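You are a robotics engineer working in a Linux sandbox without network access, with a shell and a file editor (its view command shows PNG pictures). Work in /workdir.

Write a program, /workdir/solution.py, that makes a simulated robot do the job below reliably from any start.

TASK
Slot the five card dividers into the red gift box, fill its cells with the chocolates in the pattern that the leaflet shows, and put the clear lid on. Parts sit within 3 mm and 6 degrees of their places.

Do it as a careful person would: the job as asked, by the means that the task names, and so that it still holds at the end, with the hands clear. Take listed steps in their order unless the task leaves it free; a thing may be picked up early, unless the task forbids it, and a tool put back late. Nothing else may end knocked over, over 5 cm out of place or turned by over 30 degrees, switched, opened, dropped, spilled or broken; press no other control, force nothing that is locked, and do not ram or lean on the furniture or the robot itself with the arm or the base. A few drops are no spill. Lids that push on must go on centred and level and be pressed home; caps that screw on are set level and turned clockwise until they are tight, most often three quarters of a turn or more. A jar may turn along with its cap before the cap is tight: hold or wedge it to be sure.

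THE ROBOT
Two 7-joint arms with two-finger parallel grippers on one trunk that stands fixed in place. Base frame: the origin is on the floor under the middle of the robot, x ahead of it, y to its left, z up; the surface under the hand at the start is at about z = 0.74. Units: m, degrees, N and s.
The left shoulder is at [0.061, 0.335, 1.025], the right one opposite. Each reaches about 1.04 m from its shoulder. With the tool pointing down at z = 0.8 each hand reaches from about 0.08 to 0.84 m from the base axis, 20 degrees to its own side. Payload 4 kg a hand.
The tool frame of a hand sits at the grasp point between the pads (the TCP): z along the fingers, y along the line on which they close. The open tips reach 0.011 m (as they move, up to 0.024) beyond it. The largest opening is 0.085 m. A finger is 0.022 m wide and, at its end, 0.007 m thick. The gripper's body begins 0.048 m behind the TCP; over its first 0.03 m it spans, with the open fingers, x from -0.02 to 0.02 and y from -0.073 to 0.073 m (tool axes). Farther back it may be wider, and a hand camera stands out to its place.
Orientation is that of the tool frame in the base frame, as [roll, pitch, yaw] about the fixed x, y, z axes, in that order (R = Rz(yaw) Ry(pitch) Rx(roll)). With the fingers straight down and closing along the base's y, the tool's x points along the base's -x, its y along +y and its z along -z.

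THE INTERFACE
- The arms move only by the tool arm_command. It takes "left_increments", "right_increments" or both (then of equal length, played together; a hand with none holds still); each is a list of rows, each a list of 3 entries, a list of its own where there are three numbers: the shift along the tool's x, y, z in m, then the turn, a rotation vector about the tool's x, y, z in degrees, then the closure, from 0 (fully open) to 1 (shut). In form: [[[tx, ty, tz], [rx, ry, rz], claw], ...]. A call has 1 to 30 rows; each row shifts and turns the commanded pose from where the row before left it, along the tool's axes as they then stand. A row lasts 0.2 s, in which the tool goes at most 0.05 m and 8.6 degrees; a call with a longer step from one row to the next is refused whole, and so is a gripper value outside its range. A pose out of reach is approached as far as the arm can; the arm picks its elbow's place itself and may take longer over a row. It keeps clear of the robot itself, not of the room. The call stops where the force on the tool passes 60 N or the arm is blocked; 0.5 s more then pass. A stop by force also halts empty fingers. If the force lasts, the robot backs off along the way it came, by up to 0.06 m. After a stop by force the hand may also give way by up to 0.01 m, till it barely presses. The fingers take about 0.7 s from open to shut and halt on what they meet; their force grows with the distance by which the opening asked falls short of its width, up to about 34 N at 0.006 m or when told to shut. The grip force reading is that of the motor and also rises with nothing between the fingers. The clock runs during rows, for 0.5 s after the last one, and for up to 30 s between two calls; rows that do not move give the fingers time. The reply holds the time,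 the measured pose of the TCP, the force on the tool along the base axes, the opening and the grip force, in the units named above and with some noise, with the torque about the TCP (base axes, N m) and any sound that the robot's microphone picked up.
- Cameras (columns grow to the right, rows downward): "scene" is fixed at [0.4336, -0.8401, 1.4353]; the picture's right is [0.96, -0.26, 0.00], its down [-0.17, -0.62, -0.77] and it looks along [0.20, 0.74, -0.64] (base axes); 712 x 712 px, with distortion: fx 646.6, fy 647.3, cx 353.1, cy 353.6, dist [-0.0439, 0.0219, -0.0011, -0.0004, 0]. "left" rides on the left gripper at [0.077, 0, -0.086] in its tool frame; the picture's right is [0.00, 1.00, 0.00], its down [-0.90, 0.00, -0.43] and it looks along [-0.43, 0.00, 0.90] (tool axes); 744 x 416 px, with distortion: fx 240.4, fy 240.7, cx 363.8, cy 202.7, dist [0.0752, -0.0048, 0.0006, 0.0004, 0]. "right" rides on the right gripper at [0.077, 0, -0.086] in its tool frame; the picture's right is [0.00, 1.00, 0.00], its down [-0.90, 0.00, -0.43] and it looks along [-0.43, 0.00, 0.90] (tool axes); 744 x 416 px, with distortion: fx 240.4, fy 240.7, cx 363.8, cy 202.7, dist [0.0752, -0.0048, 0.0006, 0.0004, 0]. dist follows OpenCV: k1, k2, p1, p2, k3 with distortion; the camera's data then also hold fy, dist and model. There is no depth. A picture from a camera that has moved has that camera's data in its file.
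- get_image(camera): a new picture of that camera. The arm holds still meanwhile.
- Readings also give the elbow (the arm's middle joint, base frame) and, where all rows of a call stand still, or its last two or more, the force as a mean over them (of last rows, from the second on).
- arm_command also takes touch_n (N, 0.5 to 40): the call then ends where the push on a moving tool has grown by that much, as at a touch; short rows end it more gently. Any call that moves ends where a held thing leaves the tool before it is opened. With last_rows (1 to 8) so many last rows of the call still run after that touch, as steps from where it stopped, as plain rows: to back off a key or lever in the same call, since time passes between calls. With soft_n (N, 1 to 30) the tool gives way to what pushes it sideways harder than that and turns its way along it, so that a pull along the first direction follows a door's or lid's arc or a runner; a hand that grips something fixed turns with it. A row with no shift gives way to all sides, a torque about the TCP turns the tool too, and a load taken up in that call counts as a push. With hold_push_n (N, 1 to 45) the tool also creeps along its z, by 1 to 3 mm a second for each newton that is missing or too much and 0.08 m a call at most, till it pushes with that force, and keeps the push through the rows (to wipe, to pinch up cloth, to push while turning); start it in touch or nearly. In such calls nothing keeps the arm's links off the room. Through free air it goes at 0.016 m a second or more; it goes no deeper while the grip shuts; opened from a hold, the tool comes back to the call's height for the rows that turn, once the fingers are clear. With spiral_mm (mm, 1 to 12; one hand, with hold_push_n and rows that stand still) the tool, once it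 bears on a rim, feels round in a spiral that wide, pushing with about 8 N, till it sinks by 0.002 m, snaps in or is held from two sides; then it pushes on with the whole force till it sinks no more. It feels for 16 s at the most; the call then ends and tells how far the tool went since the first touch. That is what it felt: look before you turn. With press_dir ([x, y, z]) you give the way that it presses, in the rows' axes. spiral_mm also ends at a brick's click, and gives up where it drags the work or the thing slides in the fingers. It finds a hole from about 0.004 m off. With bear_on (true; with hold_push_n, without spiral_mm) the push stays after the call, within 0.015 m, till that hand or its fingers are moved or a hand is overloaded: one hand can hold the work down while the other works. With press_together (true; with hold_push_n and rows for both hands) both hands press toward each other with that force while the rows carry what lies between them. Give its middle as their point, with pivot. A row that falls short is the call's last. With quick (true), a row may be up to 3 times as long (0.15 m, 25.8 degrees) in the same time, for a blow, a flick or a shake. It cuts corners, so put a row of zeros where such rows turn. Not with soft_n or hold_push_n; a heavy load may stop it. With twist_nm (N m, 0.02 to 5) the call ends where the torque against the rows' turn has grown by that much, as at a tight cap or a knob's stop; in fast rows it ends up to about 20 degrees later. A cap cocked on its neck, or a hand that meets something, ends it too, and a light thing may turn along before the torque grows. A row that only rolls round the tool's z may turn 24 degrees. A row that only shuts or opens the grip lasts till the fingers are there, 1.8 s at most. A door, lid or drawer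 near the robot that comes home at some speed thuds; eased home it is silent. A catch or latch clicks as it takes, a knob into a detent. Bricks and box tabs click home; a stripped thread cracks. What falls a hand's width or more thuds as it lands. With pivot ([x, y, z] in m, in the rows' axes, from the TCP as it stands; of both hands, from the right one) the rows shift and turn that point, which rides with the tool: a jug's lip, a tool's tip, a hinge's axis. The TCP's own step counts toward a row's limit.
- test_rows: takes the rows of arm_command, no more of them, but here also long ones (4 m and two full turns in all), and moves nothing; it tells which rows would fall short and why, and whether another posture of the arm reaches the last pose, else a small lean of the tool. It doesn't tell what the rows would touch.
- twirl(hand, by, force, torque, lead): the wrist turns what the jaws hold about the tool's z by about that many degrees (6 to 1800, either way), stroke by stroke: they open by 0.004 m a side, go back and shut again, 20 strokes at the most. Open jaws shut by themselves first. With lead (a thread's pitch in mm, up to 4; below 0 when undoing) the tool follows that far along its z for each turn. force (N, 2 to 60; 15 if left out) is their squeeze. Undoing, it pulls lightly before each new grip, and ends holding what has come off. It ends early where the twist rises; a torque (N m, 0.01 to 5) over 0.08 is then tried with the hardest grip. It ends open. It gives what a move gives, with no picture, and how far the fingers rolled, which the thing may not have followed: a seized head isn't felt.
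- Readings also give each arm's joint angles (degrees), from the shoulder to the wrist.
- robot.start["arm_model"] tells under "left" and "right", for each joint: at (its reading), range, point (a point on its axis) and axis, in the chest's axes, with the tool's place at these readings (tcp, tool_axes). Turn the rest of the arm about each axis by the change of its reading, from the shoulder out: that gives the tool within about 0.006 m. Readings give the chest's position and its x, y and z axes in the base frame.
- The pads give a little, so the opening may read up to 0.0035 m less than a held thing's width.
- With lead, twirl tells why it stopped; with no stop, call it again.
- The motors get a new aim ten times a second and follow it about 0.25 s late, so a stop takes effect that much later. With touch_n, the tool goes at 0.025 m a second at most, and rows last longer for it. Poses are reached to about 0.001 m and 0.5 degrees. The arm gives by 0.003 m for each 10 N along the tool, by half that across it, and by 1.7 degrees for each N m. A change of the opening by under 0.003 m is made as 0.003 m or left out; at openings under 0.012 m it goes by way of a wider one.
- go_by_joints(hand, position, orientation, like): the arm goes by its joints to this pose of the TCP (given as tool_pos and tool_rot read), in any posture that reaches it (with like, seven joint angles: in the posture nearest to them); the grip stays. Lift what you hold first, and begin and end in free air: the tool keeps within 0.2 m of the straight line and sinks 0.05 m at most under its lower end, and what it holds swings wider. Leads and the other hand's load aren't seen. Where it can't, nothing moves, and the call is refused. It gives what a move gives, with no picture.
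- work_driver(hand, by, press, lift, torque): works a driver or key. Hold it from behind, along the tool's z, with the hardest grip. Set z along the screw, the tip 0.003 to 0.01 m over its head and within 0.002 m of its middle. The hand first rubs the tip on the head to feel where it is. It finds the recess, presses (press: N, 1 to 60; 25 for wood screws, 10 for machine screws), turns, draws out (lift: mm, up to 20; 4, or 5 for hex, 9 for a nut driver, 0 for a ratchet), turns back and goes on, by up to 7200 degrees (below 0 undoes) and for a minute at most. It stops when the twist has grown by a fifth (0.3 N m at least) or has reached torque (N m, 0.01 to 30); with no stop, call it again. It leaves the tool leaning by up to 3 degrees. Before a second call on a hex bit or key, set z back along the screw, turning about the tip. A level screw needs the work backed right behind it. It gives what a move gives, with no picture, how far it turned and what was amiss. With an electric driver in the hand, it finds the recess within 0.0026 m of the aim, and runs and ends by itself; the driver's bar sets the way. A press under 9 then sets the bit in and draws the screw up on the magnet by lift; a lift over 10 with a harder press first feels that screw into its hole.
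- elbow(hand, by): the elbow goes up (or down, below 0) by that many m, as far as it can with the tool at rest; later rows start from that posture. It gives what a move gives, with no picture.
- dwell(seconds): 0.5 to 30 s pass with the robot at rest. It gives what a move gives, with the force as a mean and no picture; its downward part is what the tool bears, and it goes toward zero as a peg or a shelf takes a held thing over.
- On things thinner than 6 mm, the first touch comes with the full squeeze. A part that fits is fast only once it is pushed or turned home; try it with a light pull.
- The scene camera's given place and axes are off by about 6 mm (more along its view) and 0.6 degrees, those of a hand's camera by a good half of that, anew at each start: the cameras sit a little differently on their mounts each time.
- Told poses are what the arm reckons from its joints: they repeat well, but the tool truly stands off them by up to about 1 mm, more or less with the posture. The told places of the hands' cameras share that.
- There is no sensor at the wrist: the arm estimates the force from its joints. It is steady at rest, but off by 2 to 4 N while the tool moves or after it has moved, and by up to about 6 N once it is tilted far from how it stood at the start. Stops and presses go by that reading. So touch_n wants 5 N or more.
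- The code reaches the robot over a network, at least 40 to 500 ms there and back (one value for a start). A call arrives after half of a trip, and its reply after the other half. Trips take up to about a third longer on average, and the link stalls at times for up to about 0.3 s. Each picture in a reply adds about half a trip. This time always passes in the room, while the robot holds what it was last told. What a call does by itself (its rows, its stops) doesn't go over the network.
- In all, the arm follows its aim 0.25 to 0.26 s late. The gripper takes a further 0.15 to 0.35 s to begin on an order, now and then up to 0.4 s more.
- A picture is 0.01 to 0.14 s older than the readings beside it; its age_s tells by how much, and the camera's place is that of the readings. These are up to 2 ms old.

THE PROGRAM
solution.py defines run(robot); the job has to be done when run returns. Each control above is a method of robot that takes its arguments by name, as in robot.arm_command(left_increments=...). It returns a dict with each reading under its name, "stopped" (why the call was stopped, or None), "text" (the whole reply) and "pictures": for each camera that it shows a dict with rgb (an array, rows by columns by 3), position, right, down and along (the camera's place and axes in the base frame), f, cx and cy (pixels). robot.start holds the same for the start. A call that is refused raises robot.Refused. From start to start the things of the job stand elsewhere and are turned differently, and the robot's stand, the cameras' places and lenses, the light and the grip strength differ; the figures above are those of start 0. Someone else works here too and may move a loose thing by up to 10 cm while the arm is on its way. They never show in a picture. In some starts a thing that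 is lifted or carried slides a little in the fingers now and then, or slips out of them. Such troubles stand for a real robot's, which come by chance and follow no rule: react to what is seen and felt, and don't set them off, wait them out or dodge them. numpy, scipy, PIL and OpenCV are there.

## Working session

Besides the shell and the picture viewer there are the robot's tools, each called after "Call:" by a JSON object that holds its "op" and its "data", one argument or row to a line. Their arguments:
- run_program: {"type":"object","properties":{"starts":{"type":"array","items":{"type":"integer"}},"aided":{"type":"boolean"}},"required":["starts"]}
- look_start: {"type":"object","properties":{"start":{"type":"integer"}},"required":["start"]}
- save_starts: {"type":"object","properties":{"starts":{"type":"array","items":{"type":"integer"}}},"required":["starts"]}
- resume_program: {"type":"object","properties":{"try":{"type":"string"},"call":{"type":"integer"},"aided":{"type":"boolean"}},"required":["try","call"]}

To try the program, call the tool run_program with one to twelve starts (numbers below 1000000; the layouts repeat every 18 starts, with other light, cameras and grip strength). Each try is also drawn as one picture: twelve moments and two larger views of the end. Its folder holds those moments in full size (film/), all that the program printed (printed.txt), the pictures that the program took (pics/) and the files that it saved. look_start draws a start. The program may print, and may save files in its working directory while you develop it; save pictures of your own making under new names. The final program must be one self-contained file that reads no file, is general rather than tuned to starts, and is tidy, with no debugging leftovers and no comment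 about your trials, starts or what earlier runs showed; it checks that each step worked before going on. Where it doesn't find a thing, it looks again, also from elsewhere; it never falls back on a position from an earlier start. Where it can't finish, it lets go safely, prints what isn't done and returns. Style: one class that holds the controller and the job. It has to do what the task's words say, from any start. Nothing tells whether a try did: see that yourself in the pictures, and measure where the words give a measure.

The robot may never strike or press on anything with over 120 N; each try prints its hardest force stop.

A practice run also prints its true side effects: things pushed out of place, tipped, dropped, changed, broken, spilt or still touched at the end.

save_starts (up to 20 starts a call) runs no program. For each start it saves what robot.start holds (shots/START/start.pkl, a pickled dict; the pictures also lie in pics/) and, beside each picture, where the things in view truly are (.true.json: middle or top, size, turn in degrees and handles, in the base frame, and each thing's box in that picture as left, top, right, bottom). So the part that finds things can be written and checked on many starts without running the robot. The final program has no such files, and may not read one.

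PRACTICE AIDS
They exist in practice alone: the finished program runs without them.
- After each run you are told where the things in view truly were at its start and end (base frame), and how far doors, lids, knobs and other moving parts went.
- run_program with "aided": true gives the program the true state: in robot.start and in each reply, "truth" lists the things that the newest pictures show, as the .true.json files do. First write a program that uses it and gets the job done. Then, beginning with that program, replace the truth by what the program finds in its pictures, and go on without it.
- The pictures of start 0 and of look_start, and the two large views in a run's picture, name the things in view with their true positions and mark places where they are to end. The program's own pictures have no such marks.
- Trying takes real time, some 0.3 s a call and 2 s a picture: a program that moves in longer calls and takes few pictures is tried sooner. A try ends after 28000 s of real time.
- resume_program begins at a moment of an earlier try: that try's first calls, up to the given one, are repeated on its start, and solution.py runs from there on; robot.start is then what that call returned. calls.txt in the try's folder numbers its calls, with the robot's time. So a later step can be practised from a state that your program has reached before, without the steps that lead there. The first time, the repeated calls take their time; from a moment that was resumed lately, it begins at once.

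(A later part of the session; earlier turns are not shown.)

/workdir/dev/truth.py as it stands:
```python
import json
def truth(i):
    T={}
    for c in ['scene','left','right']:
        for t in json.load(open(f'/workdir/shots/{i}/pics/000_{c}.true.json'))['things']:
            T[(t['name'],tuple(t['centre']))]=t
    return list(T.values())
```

View /workdir/v/a.jpg

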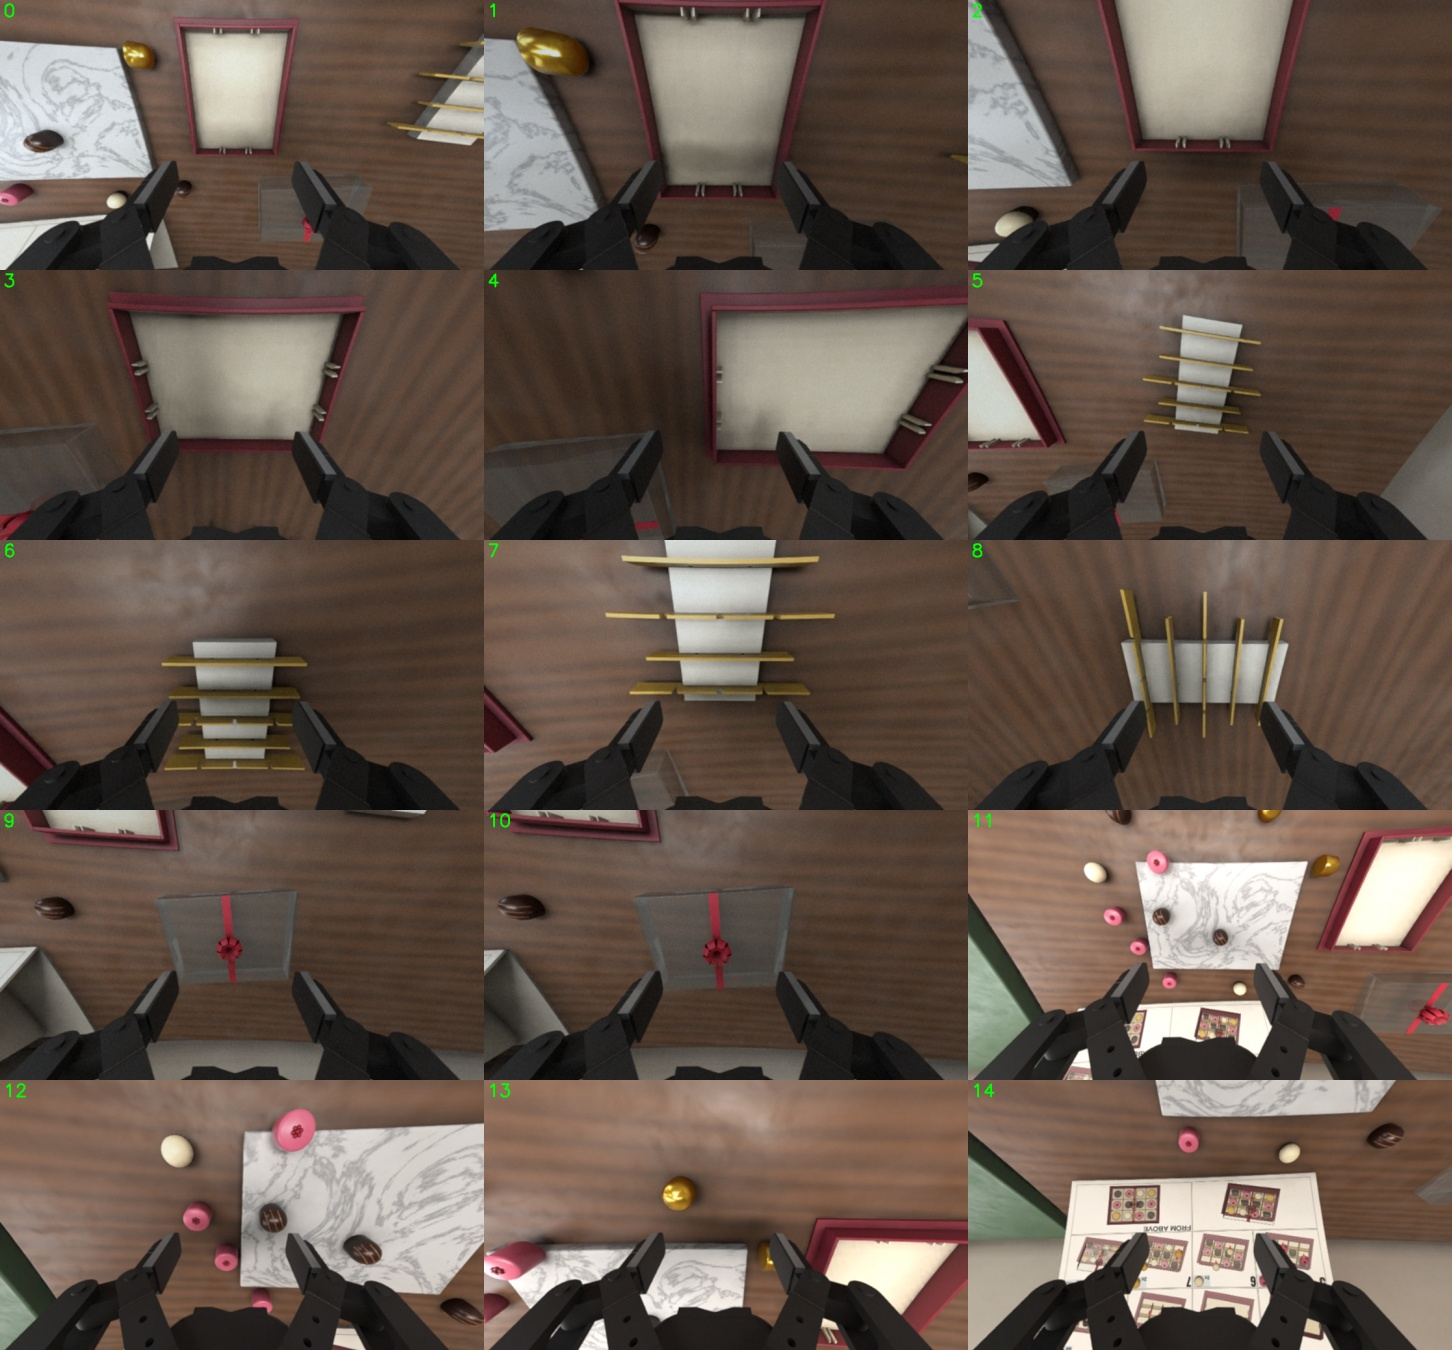

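View /workdir/v/b.png

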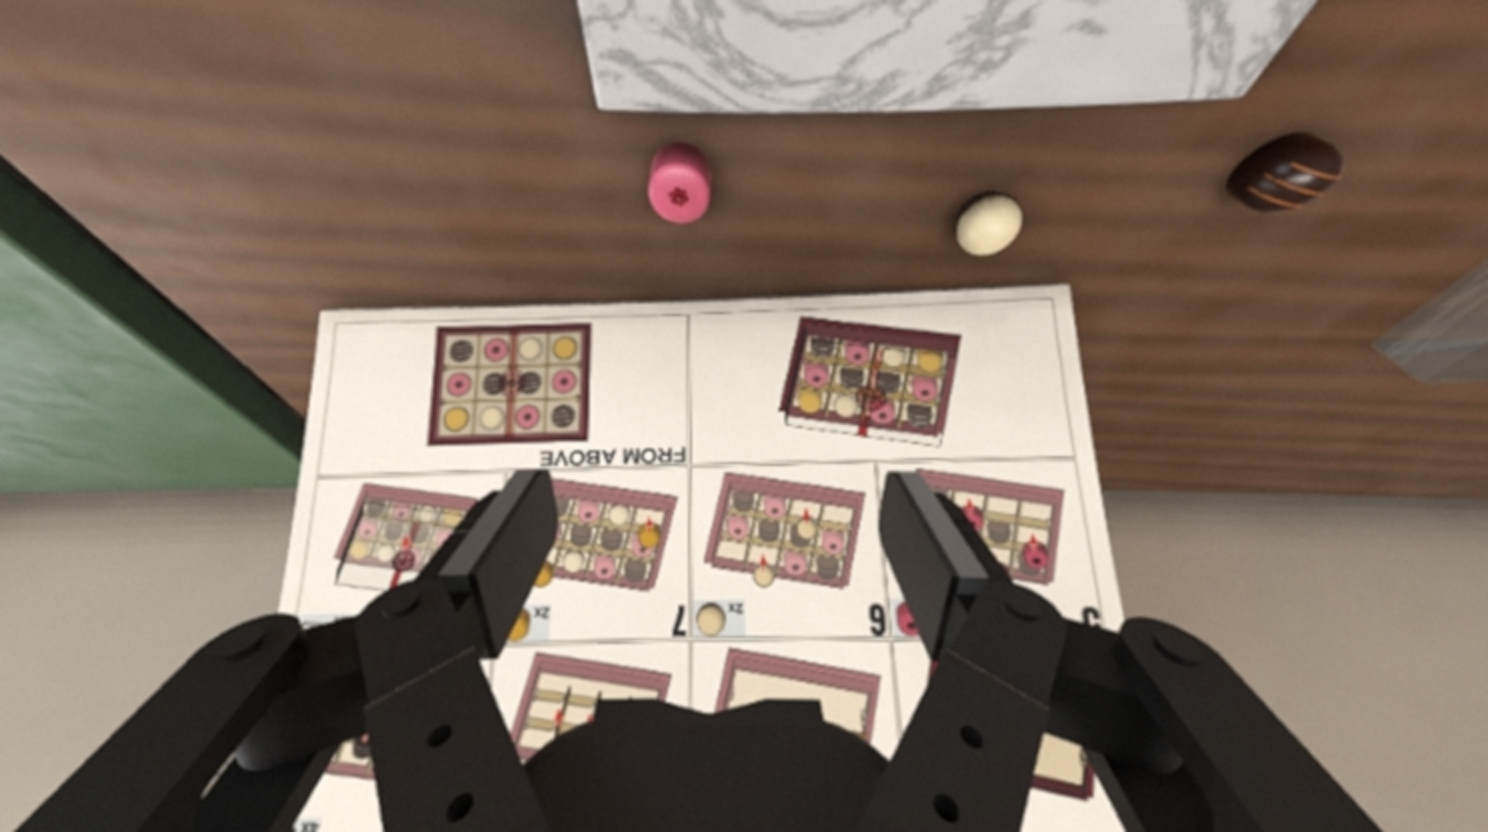

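```bash
cd /workdir && python3 - <<'E'
import pickle,cv2,numpy as np
ims=[]
for i in range(18):
    s=pickle.load(open(f'shots/{i}/start.pkl','rb'))
    im=s['pictures']['scene']['rgb'][130:660,:,::-1].copy()
    cv2.putText(im,str(i),(5,25),0,0.9,(0,255,0),2)
    ims.append(cv2.resize(im,None,fx=0.72,fy=0.72,interpolation=cv2.INTER_AREA))
cv2.imwrite('v/a.jpg',np.vstack([np.hstack(ims[k:k+3]) for k in range(0,9,3)]))
cv2.imwrite('v/b.jpg',np.vstack([np.hstack(ims[k:k+3]) for k in range(9,18,3)]))
s=pickle.load(open(f'shots/0/start.pkl','rb'))
print(s.keys()); print(s['arm_model'])
E
```

```text
dict_keys(['stopped', 'text', 't', 'left_tool_pos', 'left_tool_rot', 'left_ft_force', 'left_torque', 'left_opening', 'left_grasp_force', 'left_joint angles', 'left_elbow', 'right_tool_pos', 'right_tool_rot', 'right_ft_force', 'right_torque', 'right_opening', 'right_grasp_force', 'right_joint angles', 'right_elbow', 'chest position', 'chest axes', 'pictures', 'arm_model'])
{'left': {'at': [7.54, 20.39, -29.5, 84.77, 10.11, 77.53, 142.44], 'range': [[-175.0, 175.0], [-126.0, 126.0], [-175.0, 175.0], [2.0, 145.0], [-175.0, 175.0], [-117.0, 117.0], [-175.0, 175.0]], 'point': [[0.06, 0.33, -0.1284], [0.0607, 0.3353, 0.0], [0.1342, 0.332, 0.1972], [0.2032, 0.3173, 0.3955], [0.3606, 0.1878, 0.3514], [0.4423, 0.1244, 0.3285], [0.4421, 0.1243, 0.1611]], 'axis': [[0.0, 0.0, -1.0], [0.1312, 0.9914, 0.0], [0.3454, -0.0457, 0.9373], [0.5718, 0.8023, -0.1716], [0.7725, -0.5969, -0.2165], [0.6114, 0.7913, -0.0002], [-0.0006, 0.0002, -1.0]], 'slides': [False, False, False, False, False, False, False], 'tcp': [0.4421, 0.1243, 0.019], 'tool_axes': [[-1.0, 0.0022, 0.0006], [0.0022, 1.0, 0.0002], [-0.0006, 0.0002, -1.0]]}, 'right': {'at': [-14.2, 32.84, -50.07, 86.28, 25.78, 72.96, 141.03], 'range':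 [[-175.0, 175.0], [-126.0, 126.0], [-175.0, 175.0], [2.0, 145.0], [-175.0, 175.0], [-117.0, 117.0], [-175.0, 175.0]], 'point': [[0.06, -0.33, -0.1284], [0.0587, -0.3352, 0.0], [0.1677, -0.3694, 0.1768], [0.2754, -0.3924, 0.3562], [0.4273, -0.2621, 0.2978], [0.506, -0.1983, 0.2668], [0.5059, -0.1981, 0.0993]], 'axis': [[0.0, 0.0, 1.0], [0.2454, 0.9694, 0.0], [-0.5258, 0.1331, -0.8402], [-0.4671, 0.7803, 0.4159], [-0.7435, -0.6012, 0.2928], [-0.6288, 0.7776, 0.0001], [-0.0002, -0.0003, 1.0]], 'slides': [False, False, False, False, False, False, False], 'tcp': [0.5059, -0.1981, -0.0427], 'tool_axes': [[-1.0, 0.0001, -0.0002], [0.0001, 1.0, 0.0003], [0.0002, 0.0003, -1.0]]}}
```

View /workdir/v/a.jpg

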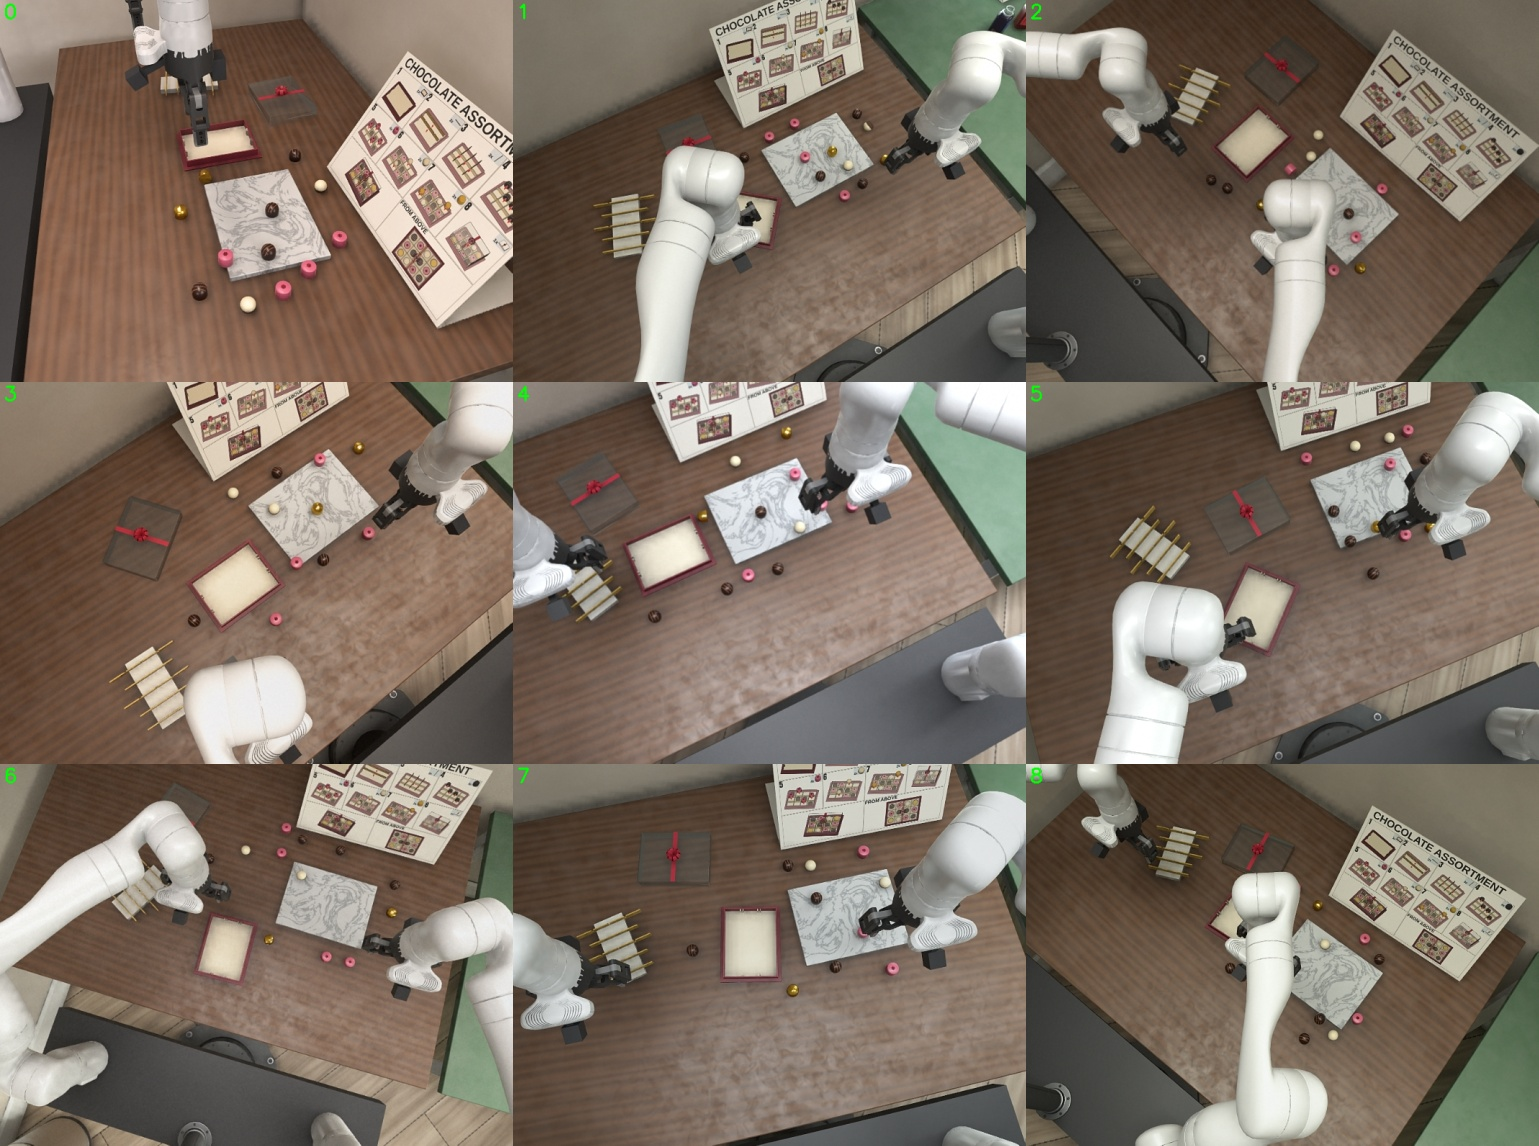

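View /workdir/v/b.jpg

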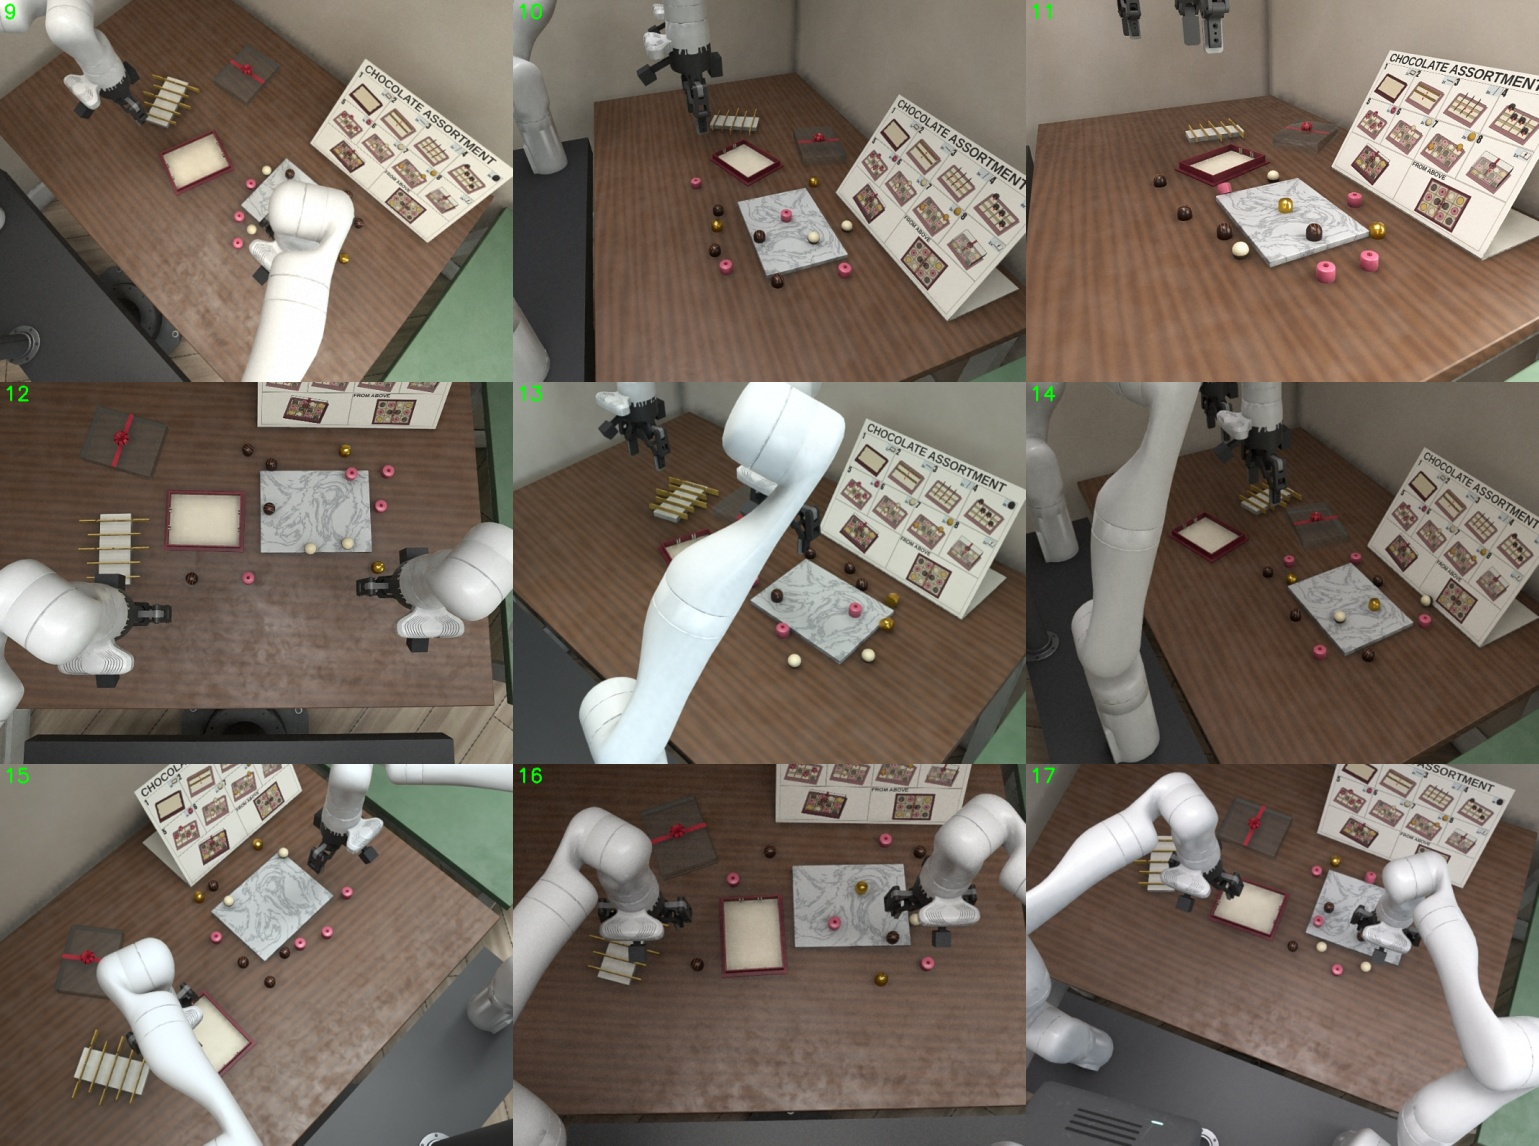

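```bash
cd /workdir && ls runs/006_start0 runs/006_start0/pics | head -30; cat runs/006_start0/pics/*left.json | head -c 900; df -h /workdir | tail -1; python3 - <<'E'
import sys; sys.path.insert(0,'dev')
from truth import truth
import pickle,numpy as np
for i in range(18):
    T=truth(i); s=pickle.load(open(f'shots/{i}/start.pkl','rb'))
    b=[t for t in T if 'box' in t['name']][0]
    print(i,'box',b['centre'][:2],b['yaw'],'L',s['left_tool_pos'],s['left_tool_rot'],'R',s['right_tool_pos'],s['right_tool_rot'],s['chest position'],set(t['name'] for t in T if not any(k in t['name'] for k in ['box','divider','choc','truffle'])))
E
```

```text
runs/006_start0:
calls.txt
film
film.png
pics
printed.txt
shots.pkl
solution.py

runs/006_start0/pics:
000_left.json
000_left.png
000_right.json
000_right.png
000_scene.json
000_scene.png
013_left.json
013_left.png
014_right.json
014_right.png
020_left.json
020_left.png
034_left.json
034_left.png
043_left.json
043_left.png
044_right.json
044_right.png
050_left.json
050_left.png
{"position": [0.3656, 0.1243, 1.1298], "right": [0.0031, 1.0, -0.0], "down": [0.9024, -0.0028, 0.4308], "along": [0.4308, -0.0013, -0.9024], "f": 240.4, "cx": 363.8, "cy": 202.7, "fy": 240.7, "dist": [0.0752, -0.0048, 0.0006, 0.0004, 0], "model": "radial", "age_s": 0.083}{"position": [0.655, 0.0559, 0.8864], "right": [-0.0047, -1.0, 0.0015], "down": [-0.9028, 0.0049, 0.4301], "along": [-0.4301, 0.0007, -0.9028], "f": 240.4, "cx": 363.8, "cy": 202.7, "fy": 240.7, "dist": [0.0752, -0.0048, 0.0006, 0.0004, 0], "model": "radial", "age_s": 0.097}{"position": [0.6543, 0.0558, 0.926], "right": [-0.005, -1.0, 0.0012], "down": [-0.9031, 0.005, 0.4296], "along": [-0.4296, 0.0011, -0.9031], "f": 240.4, "cx": 363.8, "cy": 202.7, "fy": 240.7, "dist": [0.0752, -0.0048, 0.0006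, 0.0004, 0], "model": "radial", "age_s": 0.091}{"position": [0.6544, 0.016, 0.9257], "right": [-0.0041, -1.0, 0.0009], "down": /dev/vda        252G  1.6G   80G   2% /
0 box [0.578, 0.036] 180.0 L [0.4421, 0.1244, 1.0439] [180.0, 0.0, 179.9] R [0.5058, -0.1983, 0.982] [-180.0, 0.0, 180.0] [0.0, 0.0, 1.0248] set()
1 box [0.614, 0.083] 51.0 L [0.5211, 0.1536, 0.9858] [-180.0, 0.1, -180.0] R [0.4774, -0.2599, 0.9985] [-180.0, 0.0, -180.0] [-0.0001, -0.0, 1.0248] set()
2 box [0.643, 0.061] 1.0 L [0.447, 0.1088, 1.0421] [180.0, 0.0, -179.9] R [0.4839, -0.2474, 1.031] [-180.0, 0.1, 180.0] [0.0001, -0.0001, 1.025] set()
3 box [0.625, 0.086] -91.0 L [0.4136, 0.2012, 1.0759] [180.0, 0.0, -179.9] R [0.5039, -0.2051, 1.0318] [179.9, 0.0, 179.8] [0.0002, 0.0001, 1.0245] set()
4 box [0.584, 0.142] -89.0 L [0.4993, 0.2897, 1.0384] [180.0, 0.0, 180.0] R [0.4293, -0.1647, 1.0729] [180.0, 0.0, -180.0] [0.0001, -0.0, 1.0248] set()
5 box [0.508, 0.084] 135.0 L [0.4226, 0.1805, 1.0838] [-180.0, 0.0, -180.0] R [0.4981, -0.2181, 1.0604] [180.0, 0.1, 179.9] [0.0001, -0.0001, 1.0247] set()
6 box [0.448, 0.066] -178.0 L [0.5266, 0.1341, 0.9961] [180.0, -0.1, -179.8] R [0.5006, -0.3017, 1.0322] [-180.0, 0.1, 179.9] [-0.0, 0.0, 1.0247] set()
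7 box [0.593, 0.019] 169.0 L [0.5046, 0.2926, 1.0417] [-179.8, 0.0, -180.0] R [0.4963, -0.222, 1.0617] [180.0, 0.0, 180.0] [0.0, -0.0002, 1.0249] set()
8 box [0.596, -0.077] -86.0 L [0.5141, 0.1756, 1.0025] [180.0, 0.0, -179.9] R [0.4826, -0.2517, 1.0534] [179.9, 0.2, 179.7] [0.0001, 0.0, 1.0247] set()
9 box [0.576, 0.035] -21.0 L [0.519, 0.1604, 0.977] [180.0, 0.0, 180.0] R [0.5319, -0.3324, 0.9925] [180.0, 0.1, -179.9] [0.0, 0.0001, 1.0246] set()
10 box [0.613, 0.144] 113.0 L [0.5011, 0.3001, 1.008] [-179.9, 0.0, 180.0] R [0.4491, -0.1026, 1.0526] [-180.0, 0.1, -180.0] [-0.0002, -0.0001, 1.0249] set()
11 box [0.595, 0.063] 21.0 L [0.4355, 0.1482, 1.0542] [180.0, 0.0, -179.9] R [0.4575, -0.2934, 1.0751] [-180.0, 0.1, -180.0] [-0.0001, -0.0001, 1.0247] set()
12 box [0.646, 0.077] -92.0 L [0.4308, 0.1612, 1.068] [180.0, 0.0, -179.9] R [0.4709, -0.2723, 1.0182] [-179.9, 0.1, 179.9] [0.0001, 0.0001, 1.0248] set()
13 box [0.536, 0.089] -109.0 L [0.5065, 0.1974, 0.997] [180.0, 0.0, -179.9] R [0.5012, -0.2103, 1.0034] [-180.0, 0.0, -180.0] [-0.0, -0.0, 1.0247] set()
14 box [0.435, 0.194] 109.0 L [0.4972, 0.2181, 1.0403] [-180.0, 0.0, -180.0] R [0.435, -0.1498, 1.0826] [179.9, 0.1, 180.0] [0.0001, 0.0001, 1.0248] set()
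15 box [0.485, 0.173] -1.0 L [0.4846, 0.2455, 1.033] [180.0, -0.1, -180.0] R [0.5253, -0.2646, 0.9867] [-180.0, 0.0, 180.0] [-0.0001, 0.0001, 1.0247] set()
16 box [0.552, 0.091] -177.0 L [0.4785, 0.2574, 1.0475] [179.9, 0.0, -180.0] R [0.5005, -0.2122, 1.0227] [180.0, 0.1, -179.9] [0.0001, -0.0002, 1.0248] set()
17 box [0.539, 0.114] 91.0 L [0.4375, 0.1422, 1.0795] [180.0, 0.0, -179.9] R [0.4964, -0.2226, 0.9893] [179.9, 0.1, 180.0] [0.0001, -0.0001, 1.0248] set()
```

```bash
cd /workdir && cat > dev/c1.py <<'E'
import numpy as np, cv2, pickle
from scipy.spatial.transform import Rotation as Rot
SH={'left':np.array([0.061,0.335,1.025]),'right':np.array([0.061,-0.335,1.025])}
def tool(yaw,tilt=0.0): return Rot.from_euler('ZY',[yaw,-tilt],degrees=True).as_matrix()@np.diag([-1.,1,-1])
def reach(h,p,yaw,tilt): return np.linalg.norm(np.array(p)-0.3095*tool(yaw,tilt)[:,2]-SH[h])
class B:
    def __init__(s,r):
        s.r=r; s.last=r.start; s.shots=[]; s.claw={'left':0.,'right':0.}
        s.aim={h:(np.array(s.last[h+'_tool_pos']),0.,0.) for h in SH}
    def rows(s,h,p,yaw,tilt,step=0.045):
        p0,y0,t0=s.aim[h]; p=np.array(p,float)
        n=int(np.ceil(max(1,np.linalg.norm(p-p0)/step,np.hypot(yaw-y0,tilt-t0)/8)))
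        R=[tool(y0+(yaw-y0)*i/n,t0+(tilt-t0)*i/n) for i in range(n+1)]
        return [[(a.T@(p-p0)/n).tolist(),Rot.from_matrix(a.T@b).as_rotvec(degrees=True).tolist(),s.claw[h]] for a,b in zip(R,R[1:])]
    def move(s,h,p,yaw,tilt=0.):
        rows=s.rows(h,p,yaw,tilt)
        while rows:
            s.last=s.r.arm_command(**{h+'_increments':rows[:30]}); rows=rows[30:]
            if s.last['stopped']: print('stopped',s.last['stopped'][:80])
        e=np.array(s.last[h+'_tool_pos'])-p; s.aim[h]=(np.array(p,float),yaw,tilt)
        if np.linalg.norm(e)>0.004: print('short',h,np.round(p,3),yaw,tilt,np.round(e*1e3)); s.aim[h]=(np.array(s.last[h+'_tool_pos']),yaw,tilt)
    def look(s,h,p,yaw,tilt,tag):
        p=np.array(p,float); d=1 if np.cos(np.radians(yaw)-np.arctan2(*(p-SH[h])[1::-1]))>0 else -1
        while reach(h,p,yaw,tilt)>0.715 and abs(tilt)<30: tilt+=d
        while reach(h,p,yaw,tilt)>0.715: p[:2]+=(SH[h]-p)[:2]*0.01
        s.move(h,p,yaw,tilt)
        r=s.r.get_image(camera=h); d=dict(r['pictures'][h]); d.update(tag=tag,cam=h,truth=r.get('truth'),aim=s.aim[h],last={k:v for k,v in s.last.items() if k not in('pictures','truth','text','arm_model')})
        s.shots.append(d); return r.get('truth') or []
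def run(robot):
    b=B(robot); L,R='left','right'
    b.move(R,[0.4,-0.4,1.0],-60)
    T=b.look(L,[0.5,0.1,1.02],0,0,'survey')+b.look(L,[0.6,0.28,1.02],20,12,'survey')
    box=np.array([t for t in T if 'box' in t['name']][0]['centre'][:2])
    D=[t for t in T if 'divider' in t['name']]; rc=np.mean([t['centre'][:2] for t in D],0); ry=D[0]['yaw']%180
    u=lambda a:np.array([np.cos(np.radians(a)),np.sin(np.radians(a))])
    for y in (10,90,170): b.look(L,[*(box+0.03*u(y)),0.85],y,0,'box')
    b.look(L,[0.74,0.17,0.9],168,-15,'lid'); b.look(L,[0.78,0.15,0.86],168,-15,'lid')
    b.look(L,[*(rc+0.02*u(ry)),0.87],ry,0,'rack')
    for t in D:
        if 'long' in t['name']: b.look(L,[*t['centre'][:2],0.83],ry,0,'divider'); break
    b.move(L,[0.4,0.45,1.0],90)
    b.look(R,[0.5,-0.2,1.02],-15,0,'survey'); b.look(R,[0.66,-0.2,1.0],-15,10,'survey')
    b.look(R,[0.72,-0.32,0.94],-20,25,'leaflet')
    for x,ys in [(0.76,(-0.38,-0.22,-0.06)),(0.64,(-0.06,-0.22,-0.38)),(0.52,(-0.38,-0.22,-0.06))]:
        for y in ys: b.look(R,[x,y,0.84],-25 if y<-0.3 else -10,0,'chocs')
    for y in (0,-70,-140): b.look(R,[*(box+0.03*u(y)),0.85],y,0,'box')
    if abs(box[0]-0.578)<0.002:
        b.move(R,[0.4,-0.1,0.9],-90)
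        for p,y,t in [([0.35,0.0,0.77],-130,-50),([0.35,0.0,0.77],-220,-50),([0.35,-0.1,0.77],-90,-50),([0.9,0,0.8],-90,0),([0.4,-0.1,0.9],70,0)]:
            r=robot.test_rows(right_increments=b.rows(R,p,y,t)[:30]); print({k:v for k,v in r.items() if k not in('truth','pictures')})
    pickle.dump(b.shots,open('shots.pkl','wb'))
E
cp dev/c1.py solution.py
```

```text
(no output)
```

Call:
{"op": "run_program", "data": {
  "starts": [0,1,14],
  "aided": true
}}

```text
start 0: the program ran to its end; ended at 56 s after 56 calls; force stops 0; side effects: none; picture: runs/008_start0/film.png
truly, at the start (base frame, m): red gift box middle [0.578, 0.036, 0.751], turned 180.0 degrees; long card divider middle [0.621, 0.327, 0.756], turned -98.0 degrees; long card divider middle [0.558, 0.335, 0.756], turned -98.0 degrees; short card divider middle [0.494, 0.344, 0.756], turned -98.0 degrees; short card divider middle [0.526, 0.34, 0.756], turned -98.0 degrees; short card divider middle [0.589, 0.331, 0.756], turned -98.0 degrees; dark chocolate middle [0.464, -0.36, 0.752], turned 159.0 degrees; dark chocolate middle [0.599, -0.319, 0.764], turned 15.0 degrees; dark chocolate middle [0.741, -0.057, 0.752], turned 70.0 degrees; dark chocolate middle [0.636, -0.22, 0.764], turned 30.0 degrees; raspberry chocolate middle [0.659, -0.368, 0.751], turned -161.0 degrees; raspberry chocolate middle [0.739, -0.319, 0.751], turned -47.0 degrees; raspberry chocolate middle [0.602, -0.398, 0.751], turned 58.0 degrees; raspberry chocolate middle [0.521, -0.313, 0.763], turned -77.0 degrees; white truffle middle [0.759, -0.172, 0.752], turned -136.0 degrees; white truffle middle [0.537, -0.409, 0.752], turned -176.0 degrees
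truly, at the end (base frame, m): red gift box middle [0.578, 0.036, 0.751], turned 180.0 degrees; long card divider middle [0.621, 0.327, 0.756], turned -98.0 degrees; long card divider middle [0.558, 0.335, 0.756], turned -98.0 degrees; short card divider middle [0.494, 0.344, 0.756], turned -98.0 degrees; short card divider middle [0.526, 0.34, 0.756], turned -98.0 degrees; short card divider middle [0.589, 0.331, 0.756], turned -98.0 degrees; dark chocolate middle [0.464, -0.36, 0.752], turned 159.0 degrees; dark chocolate middle [0.599, -0.319, 0.764], turned 15.0 degrees; dark chocolate middle [0.741, -0.057, 0.752], turned 70.0 degrees; dark chocolate middle [0.636, -0.22, 0.764], turned 30.0 degrees; raspberry chocolate middle [0.659, -0.368, 0.751], turned -161.0 degrees; raspberry chocolate middle [0.739, -0.319, 0.751], turned -47.0 degrees; raspberry chocolate middle [0.602, -0.398, 0.751], turned 58.0 degrees; raspberry chocolate middle [0.521, -0.313, 0.763], turned -77.0 degrees; white truffle middle [0.759, -0.172, 0.752], turned -136.0 degrees; white truffle middle [0.537, -0.409, 0.752], turned -176.0 degrees
{'stopped': None, 'text': 'right hand would fall short: row 8, 9 (row 8: joint 4 at its end (1 is at the shoulder); short by 0.012 m and 4.0 degrees; no clear posture reaches the last pose from here; it does with the tool turned by [6.0, 7.0, 11.0] degrees about the base axes)', 'right hand would fall short': 'row 8, 9 (row 8: joint 4 at its end (1 is at the shoulder); short by 0.012 m and 4.0 degrees; no clear posture reaches the last pose from here; it does with the tool turned by [6.0, 7.0, 11.0] degrees about the base axes)'}
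{'stopped': None, 'text': 'every row is in reach', 'every row is in reach': ''}
{'stopped': None, 'text': 'every row is in reach', 'every row is in reach': ''}
{'stopped': None, 'text': 'right hand would fall short: row 8, 9, 10, 11, 12 (row 8: joint 4 at its end (1 is at the shoulder); short by 0.011 m and 0.0 degrees; no clear posture reaches the last pose from here)', 'right hand would fall short': 'row 8, 9, 10, 11, 12 (row 8: joint 4 at its end (1 is at the shoulder); short by 0.011 m and 0.0 degrees; no clear posture reaches the last pose from here)'}
{'stopped': None, 'text': 'every row is in reach', 'every row is in reach': ''}

start 1: the program ran to its end; ended at 53 s after 50 calls; force stops 0; side effects: none; picture: runs/008_start1/film.png
truly, at the start (base frame, m): red gift box middle [0.614, 0.083, 0.751], turned 51.0 degrees; long card divider middle [0.801, 0.337, 0.756], turned -108.0 degrees; long card divider middle [0.74, 0.357, 0.756], turned -108.0 degrees; short card divider middle [0.679, 0.377, 0.756], turned -108.0 degrees; short card divider middle [0.71, 0.367, 0.756], turned -108.0 degrees; short card divider middle [0.77, 0.347, 0.756], turned -108.0 degrees; dark chocolate middle [0.61, -0.15, 0.764], turned -55.0 degrees; dark chocolate middle [0.728, -0.352, 0.752], turned 116.0 degrees; dark chocolate middle [0.54, -0.242, 0.752], turned 12.0 degrees; dark chocolate middle [0.764, 0.0, 0.752], turned -151.0 degrees; raspberry chocolate middle [0.533, -0.178, 0.751], turned 125.0 degrees; raspberry chocolate middle [0.786, -0.174, 0.751], turned 44.0 degrees; raspberry chocolate middle [0.677, -0.142, 0.763], turned -47.0 degrees; raspberry chocolate middle [0.784, -0.09, 0.751], turned -169.0 degrees; white truffle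 middle [0.677, -0.353, 0.753], turned -117.0 degrees; white truffle middle [0.599, -0.231, 0.764], turned -78.0 degrees
truly, at the end (base frame, m): red gift box middle [0.614, 0.083, 0.751], turned 51.0 degrees; long card divider middle [0.801, 0.337, 0.756], turned -108.0 degrees; long card divider middle [0.74, 0.357, 0.756], turned -108.0 degrees; short card divider middle [0.679, 0.377, 0.756], turned -108.0 degrees; short card divider middle [0.71, 0.367, 0.756], turned -108.0 degrees; short card divider middle [0.77, 0.347, 0.756], turned -108.0 degrees; dark chocolate middle [0.61, -0.15, 0.764], turned -55.0 degrees; dark chocolate middle [0.728, -0.352, 0.752], turned 116.0 degrees; dark chocolate middle [0.54, -0.242, 0.752], turned 12.0 degrees; dark chocolate middle [0.764, 0.0, 0.752], turned -151.0 degrees; raspberry chocolate middle [0.533, -0.178, 0.751], turned 125.0 degrees; raspberry chocolate middle [0.786, -0.174, 0.751], turned 44.0 degrees; raspberry chocolate middle [0.677, -0.142, 0.763], turned -47.0 degrees; raspberry chocolate middle [0.784, -0.09, 0.751], turned -169.0 degrees; white truffle middle [0.677, -0.353, 0.753], turned -117.0 degrees; gold praline middle [0.656, -0.217, 0.764], turned -69.0 degrees

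start 14: the program ran to its end; ended at 61 s after 50 calls; force stops 0; side effects: none; picture: runs/008_start14/film.png
truly, at the start (base frame, m): red gift box middle [0.435, 0.194, 0.751], turned 109.0 degrees; long card divider middle [0.732, 0.301, 0.756], turned -74.0 degrees; long card divider middle [0.671, 0.284, 0.756], turned -74.0 degrees; short card divider middle [0.609, 0.266, 0.756], turned -74.0 degrees; short card divider middle [0.64, 0.275, 0.756], turned -74.0 degrees; short card divider middle [0.702, 0.292, 0.756], turned -74.0 degrees; dark chocolate middle [0.488, -0.195, 0.752], turned -128.0 degrees; dark chocolate middle [0.729, -0.191, 0.752], turned 91.0 degrees; dark chocolate middle [0.505, -0.026, 0.752], turned -37.0 degrees; dark chocolate middle [0.563, -0.376, 0.752], turned 7.0 degrees; raspberry chocolate middle [0.572, -0.018, 0.751], turned -56.0 degrees; raspberry chocolate middle [0.734, -0.359, 0.751], turned -123.0 degrees; raspberry chocolate middle [0.73, -0.093, 0.751], turned 177.0 degrees; raspberry chocolate middle [0.474, -0.321, 0.751], turned -115.0 degrees; white truffle middle [0.781, -0.31, 0.754], turned -118.0 degrees; white truffle middle [0.565, -0.262, 0.764], turned 109.0 degrees
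truly, at the end (base frame, m): red gift box middle [0.435, 0.194, 0.751], turned 109.0 degrees; long card divider middle [0.732, 0.301, 0.756], turned -74.0 degrees; long card divider middle [0.671, 0.284, 0.756], turned -74.0 degrees; short card divider middle [0.609, 0.266, 0.756], turned -74.0 degrees; short card divider middle [0.64, 0.275, 0.756], turned -74.0 degrees; short card divider middle [0.702, 0.292, 0.756], turned -74.0 degrees; dark chocolate middle [0.488, -0.195, 0.752], turned -128.0 degrees; dark chocolate middle [0.729, -0.191, 0.752], turned 91.0 degrees; dark chocolate middle [0.505, -0.026, 0.752], turned -37.0 degrees; dark chocolate middle [0.563, -0.376, 0.752], turned 7.0 degrees; raspberry chocolate middle [0.572, -0.018, 0.751], turned -56.0 degrees; raspberry chocolate middle [0.734, -0.359, 0.751], turned -123.0 degrees; raspberry chocolate middle [0.73, -0.093, 0.751], turned 177.0 degrees; raspberry chocolate middle [0.474, -0.321, 0.751], turned -115.0 degrees; white truffle middle [0.781, -0.31, 0.754], turned -118.0 degrees; white truffle middle [0.565, -0.262, 0.764], turned 109.0 degrees
```

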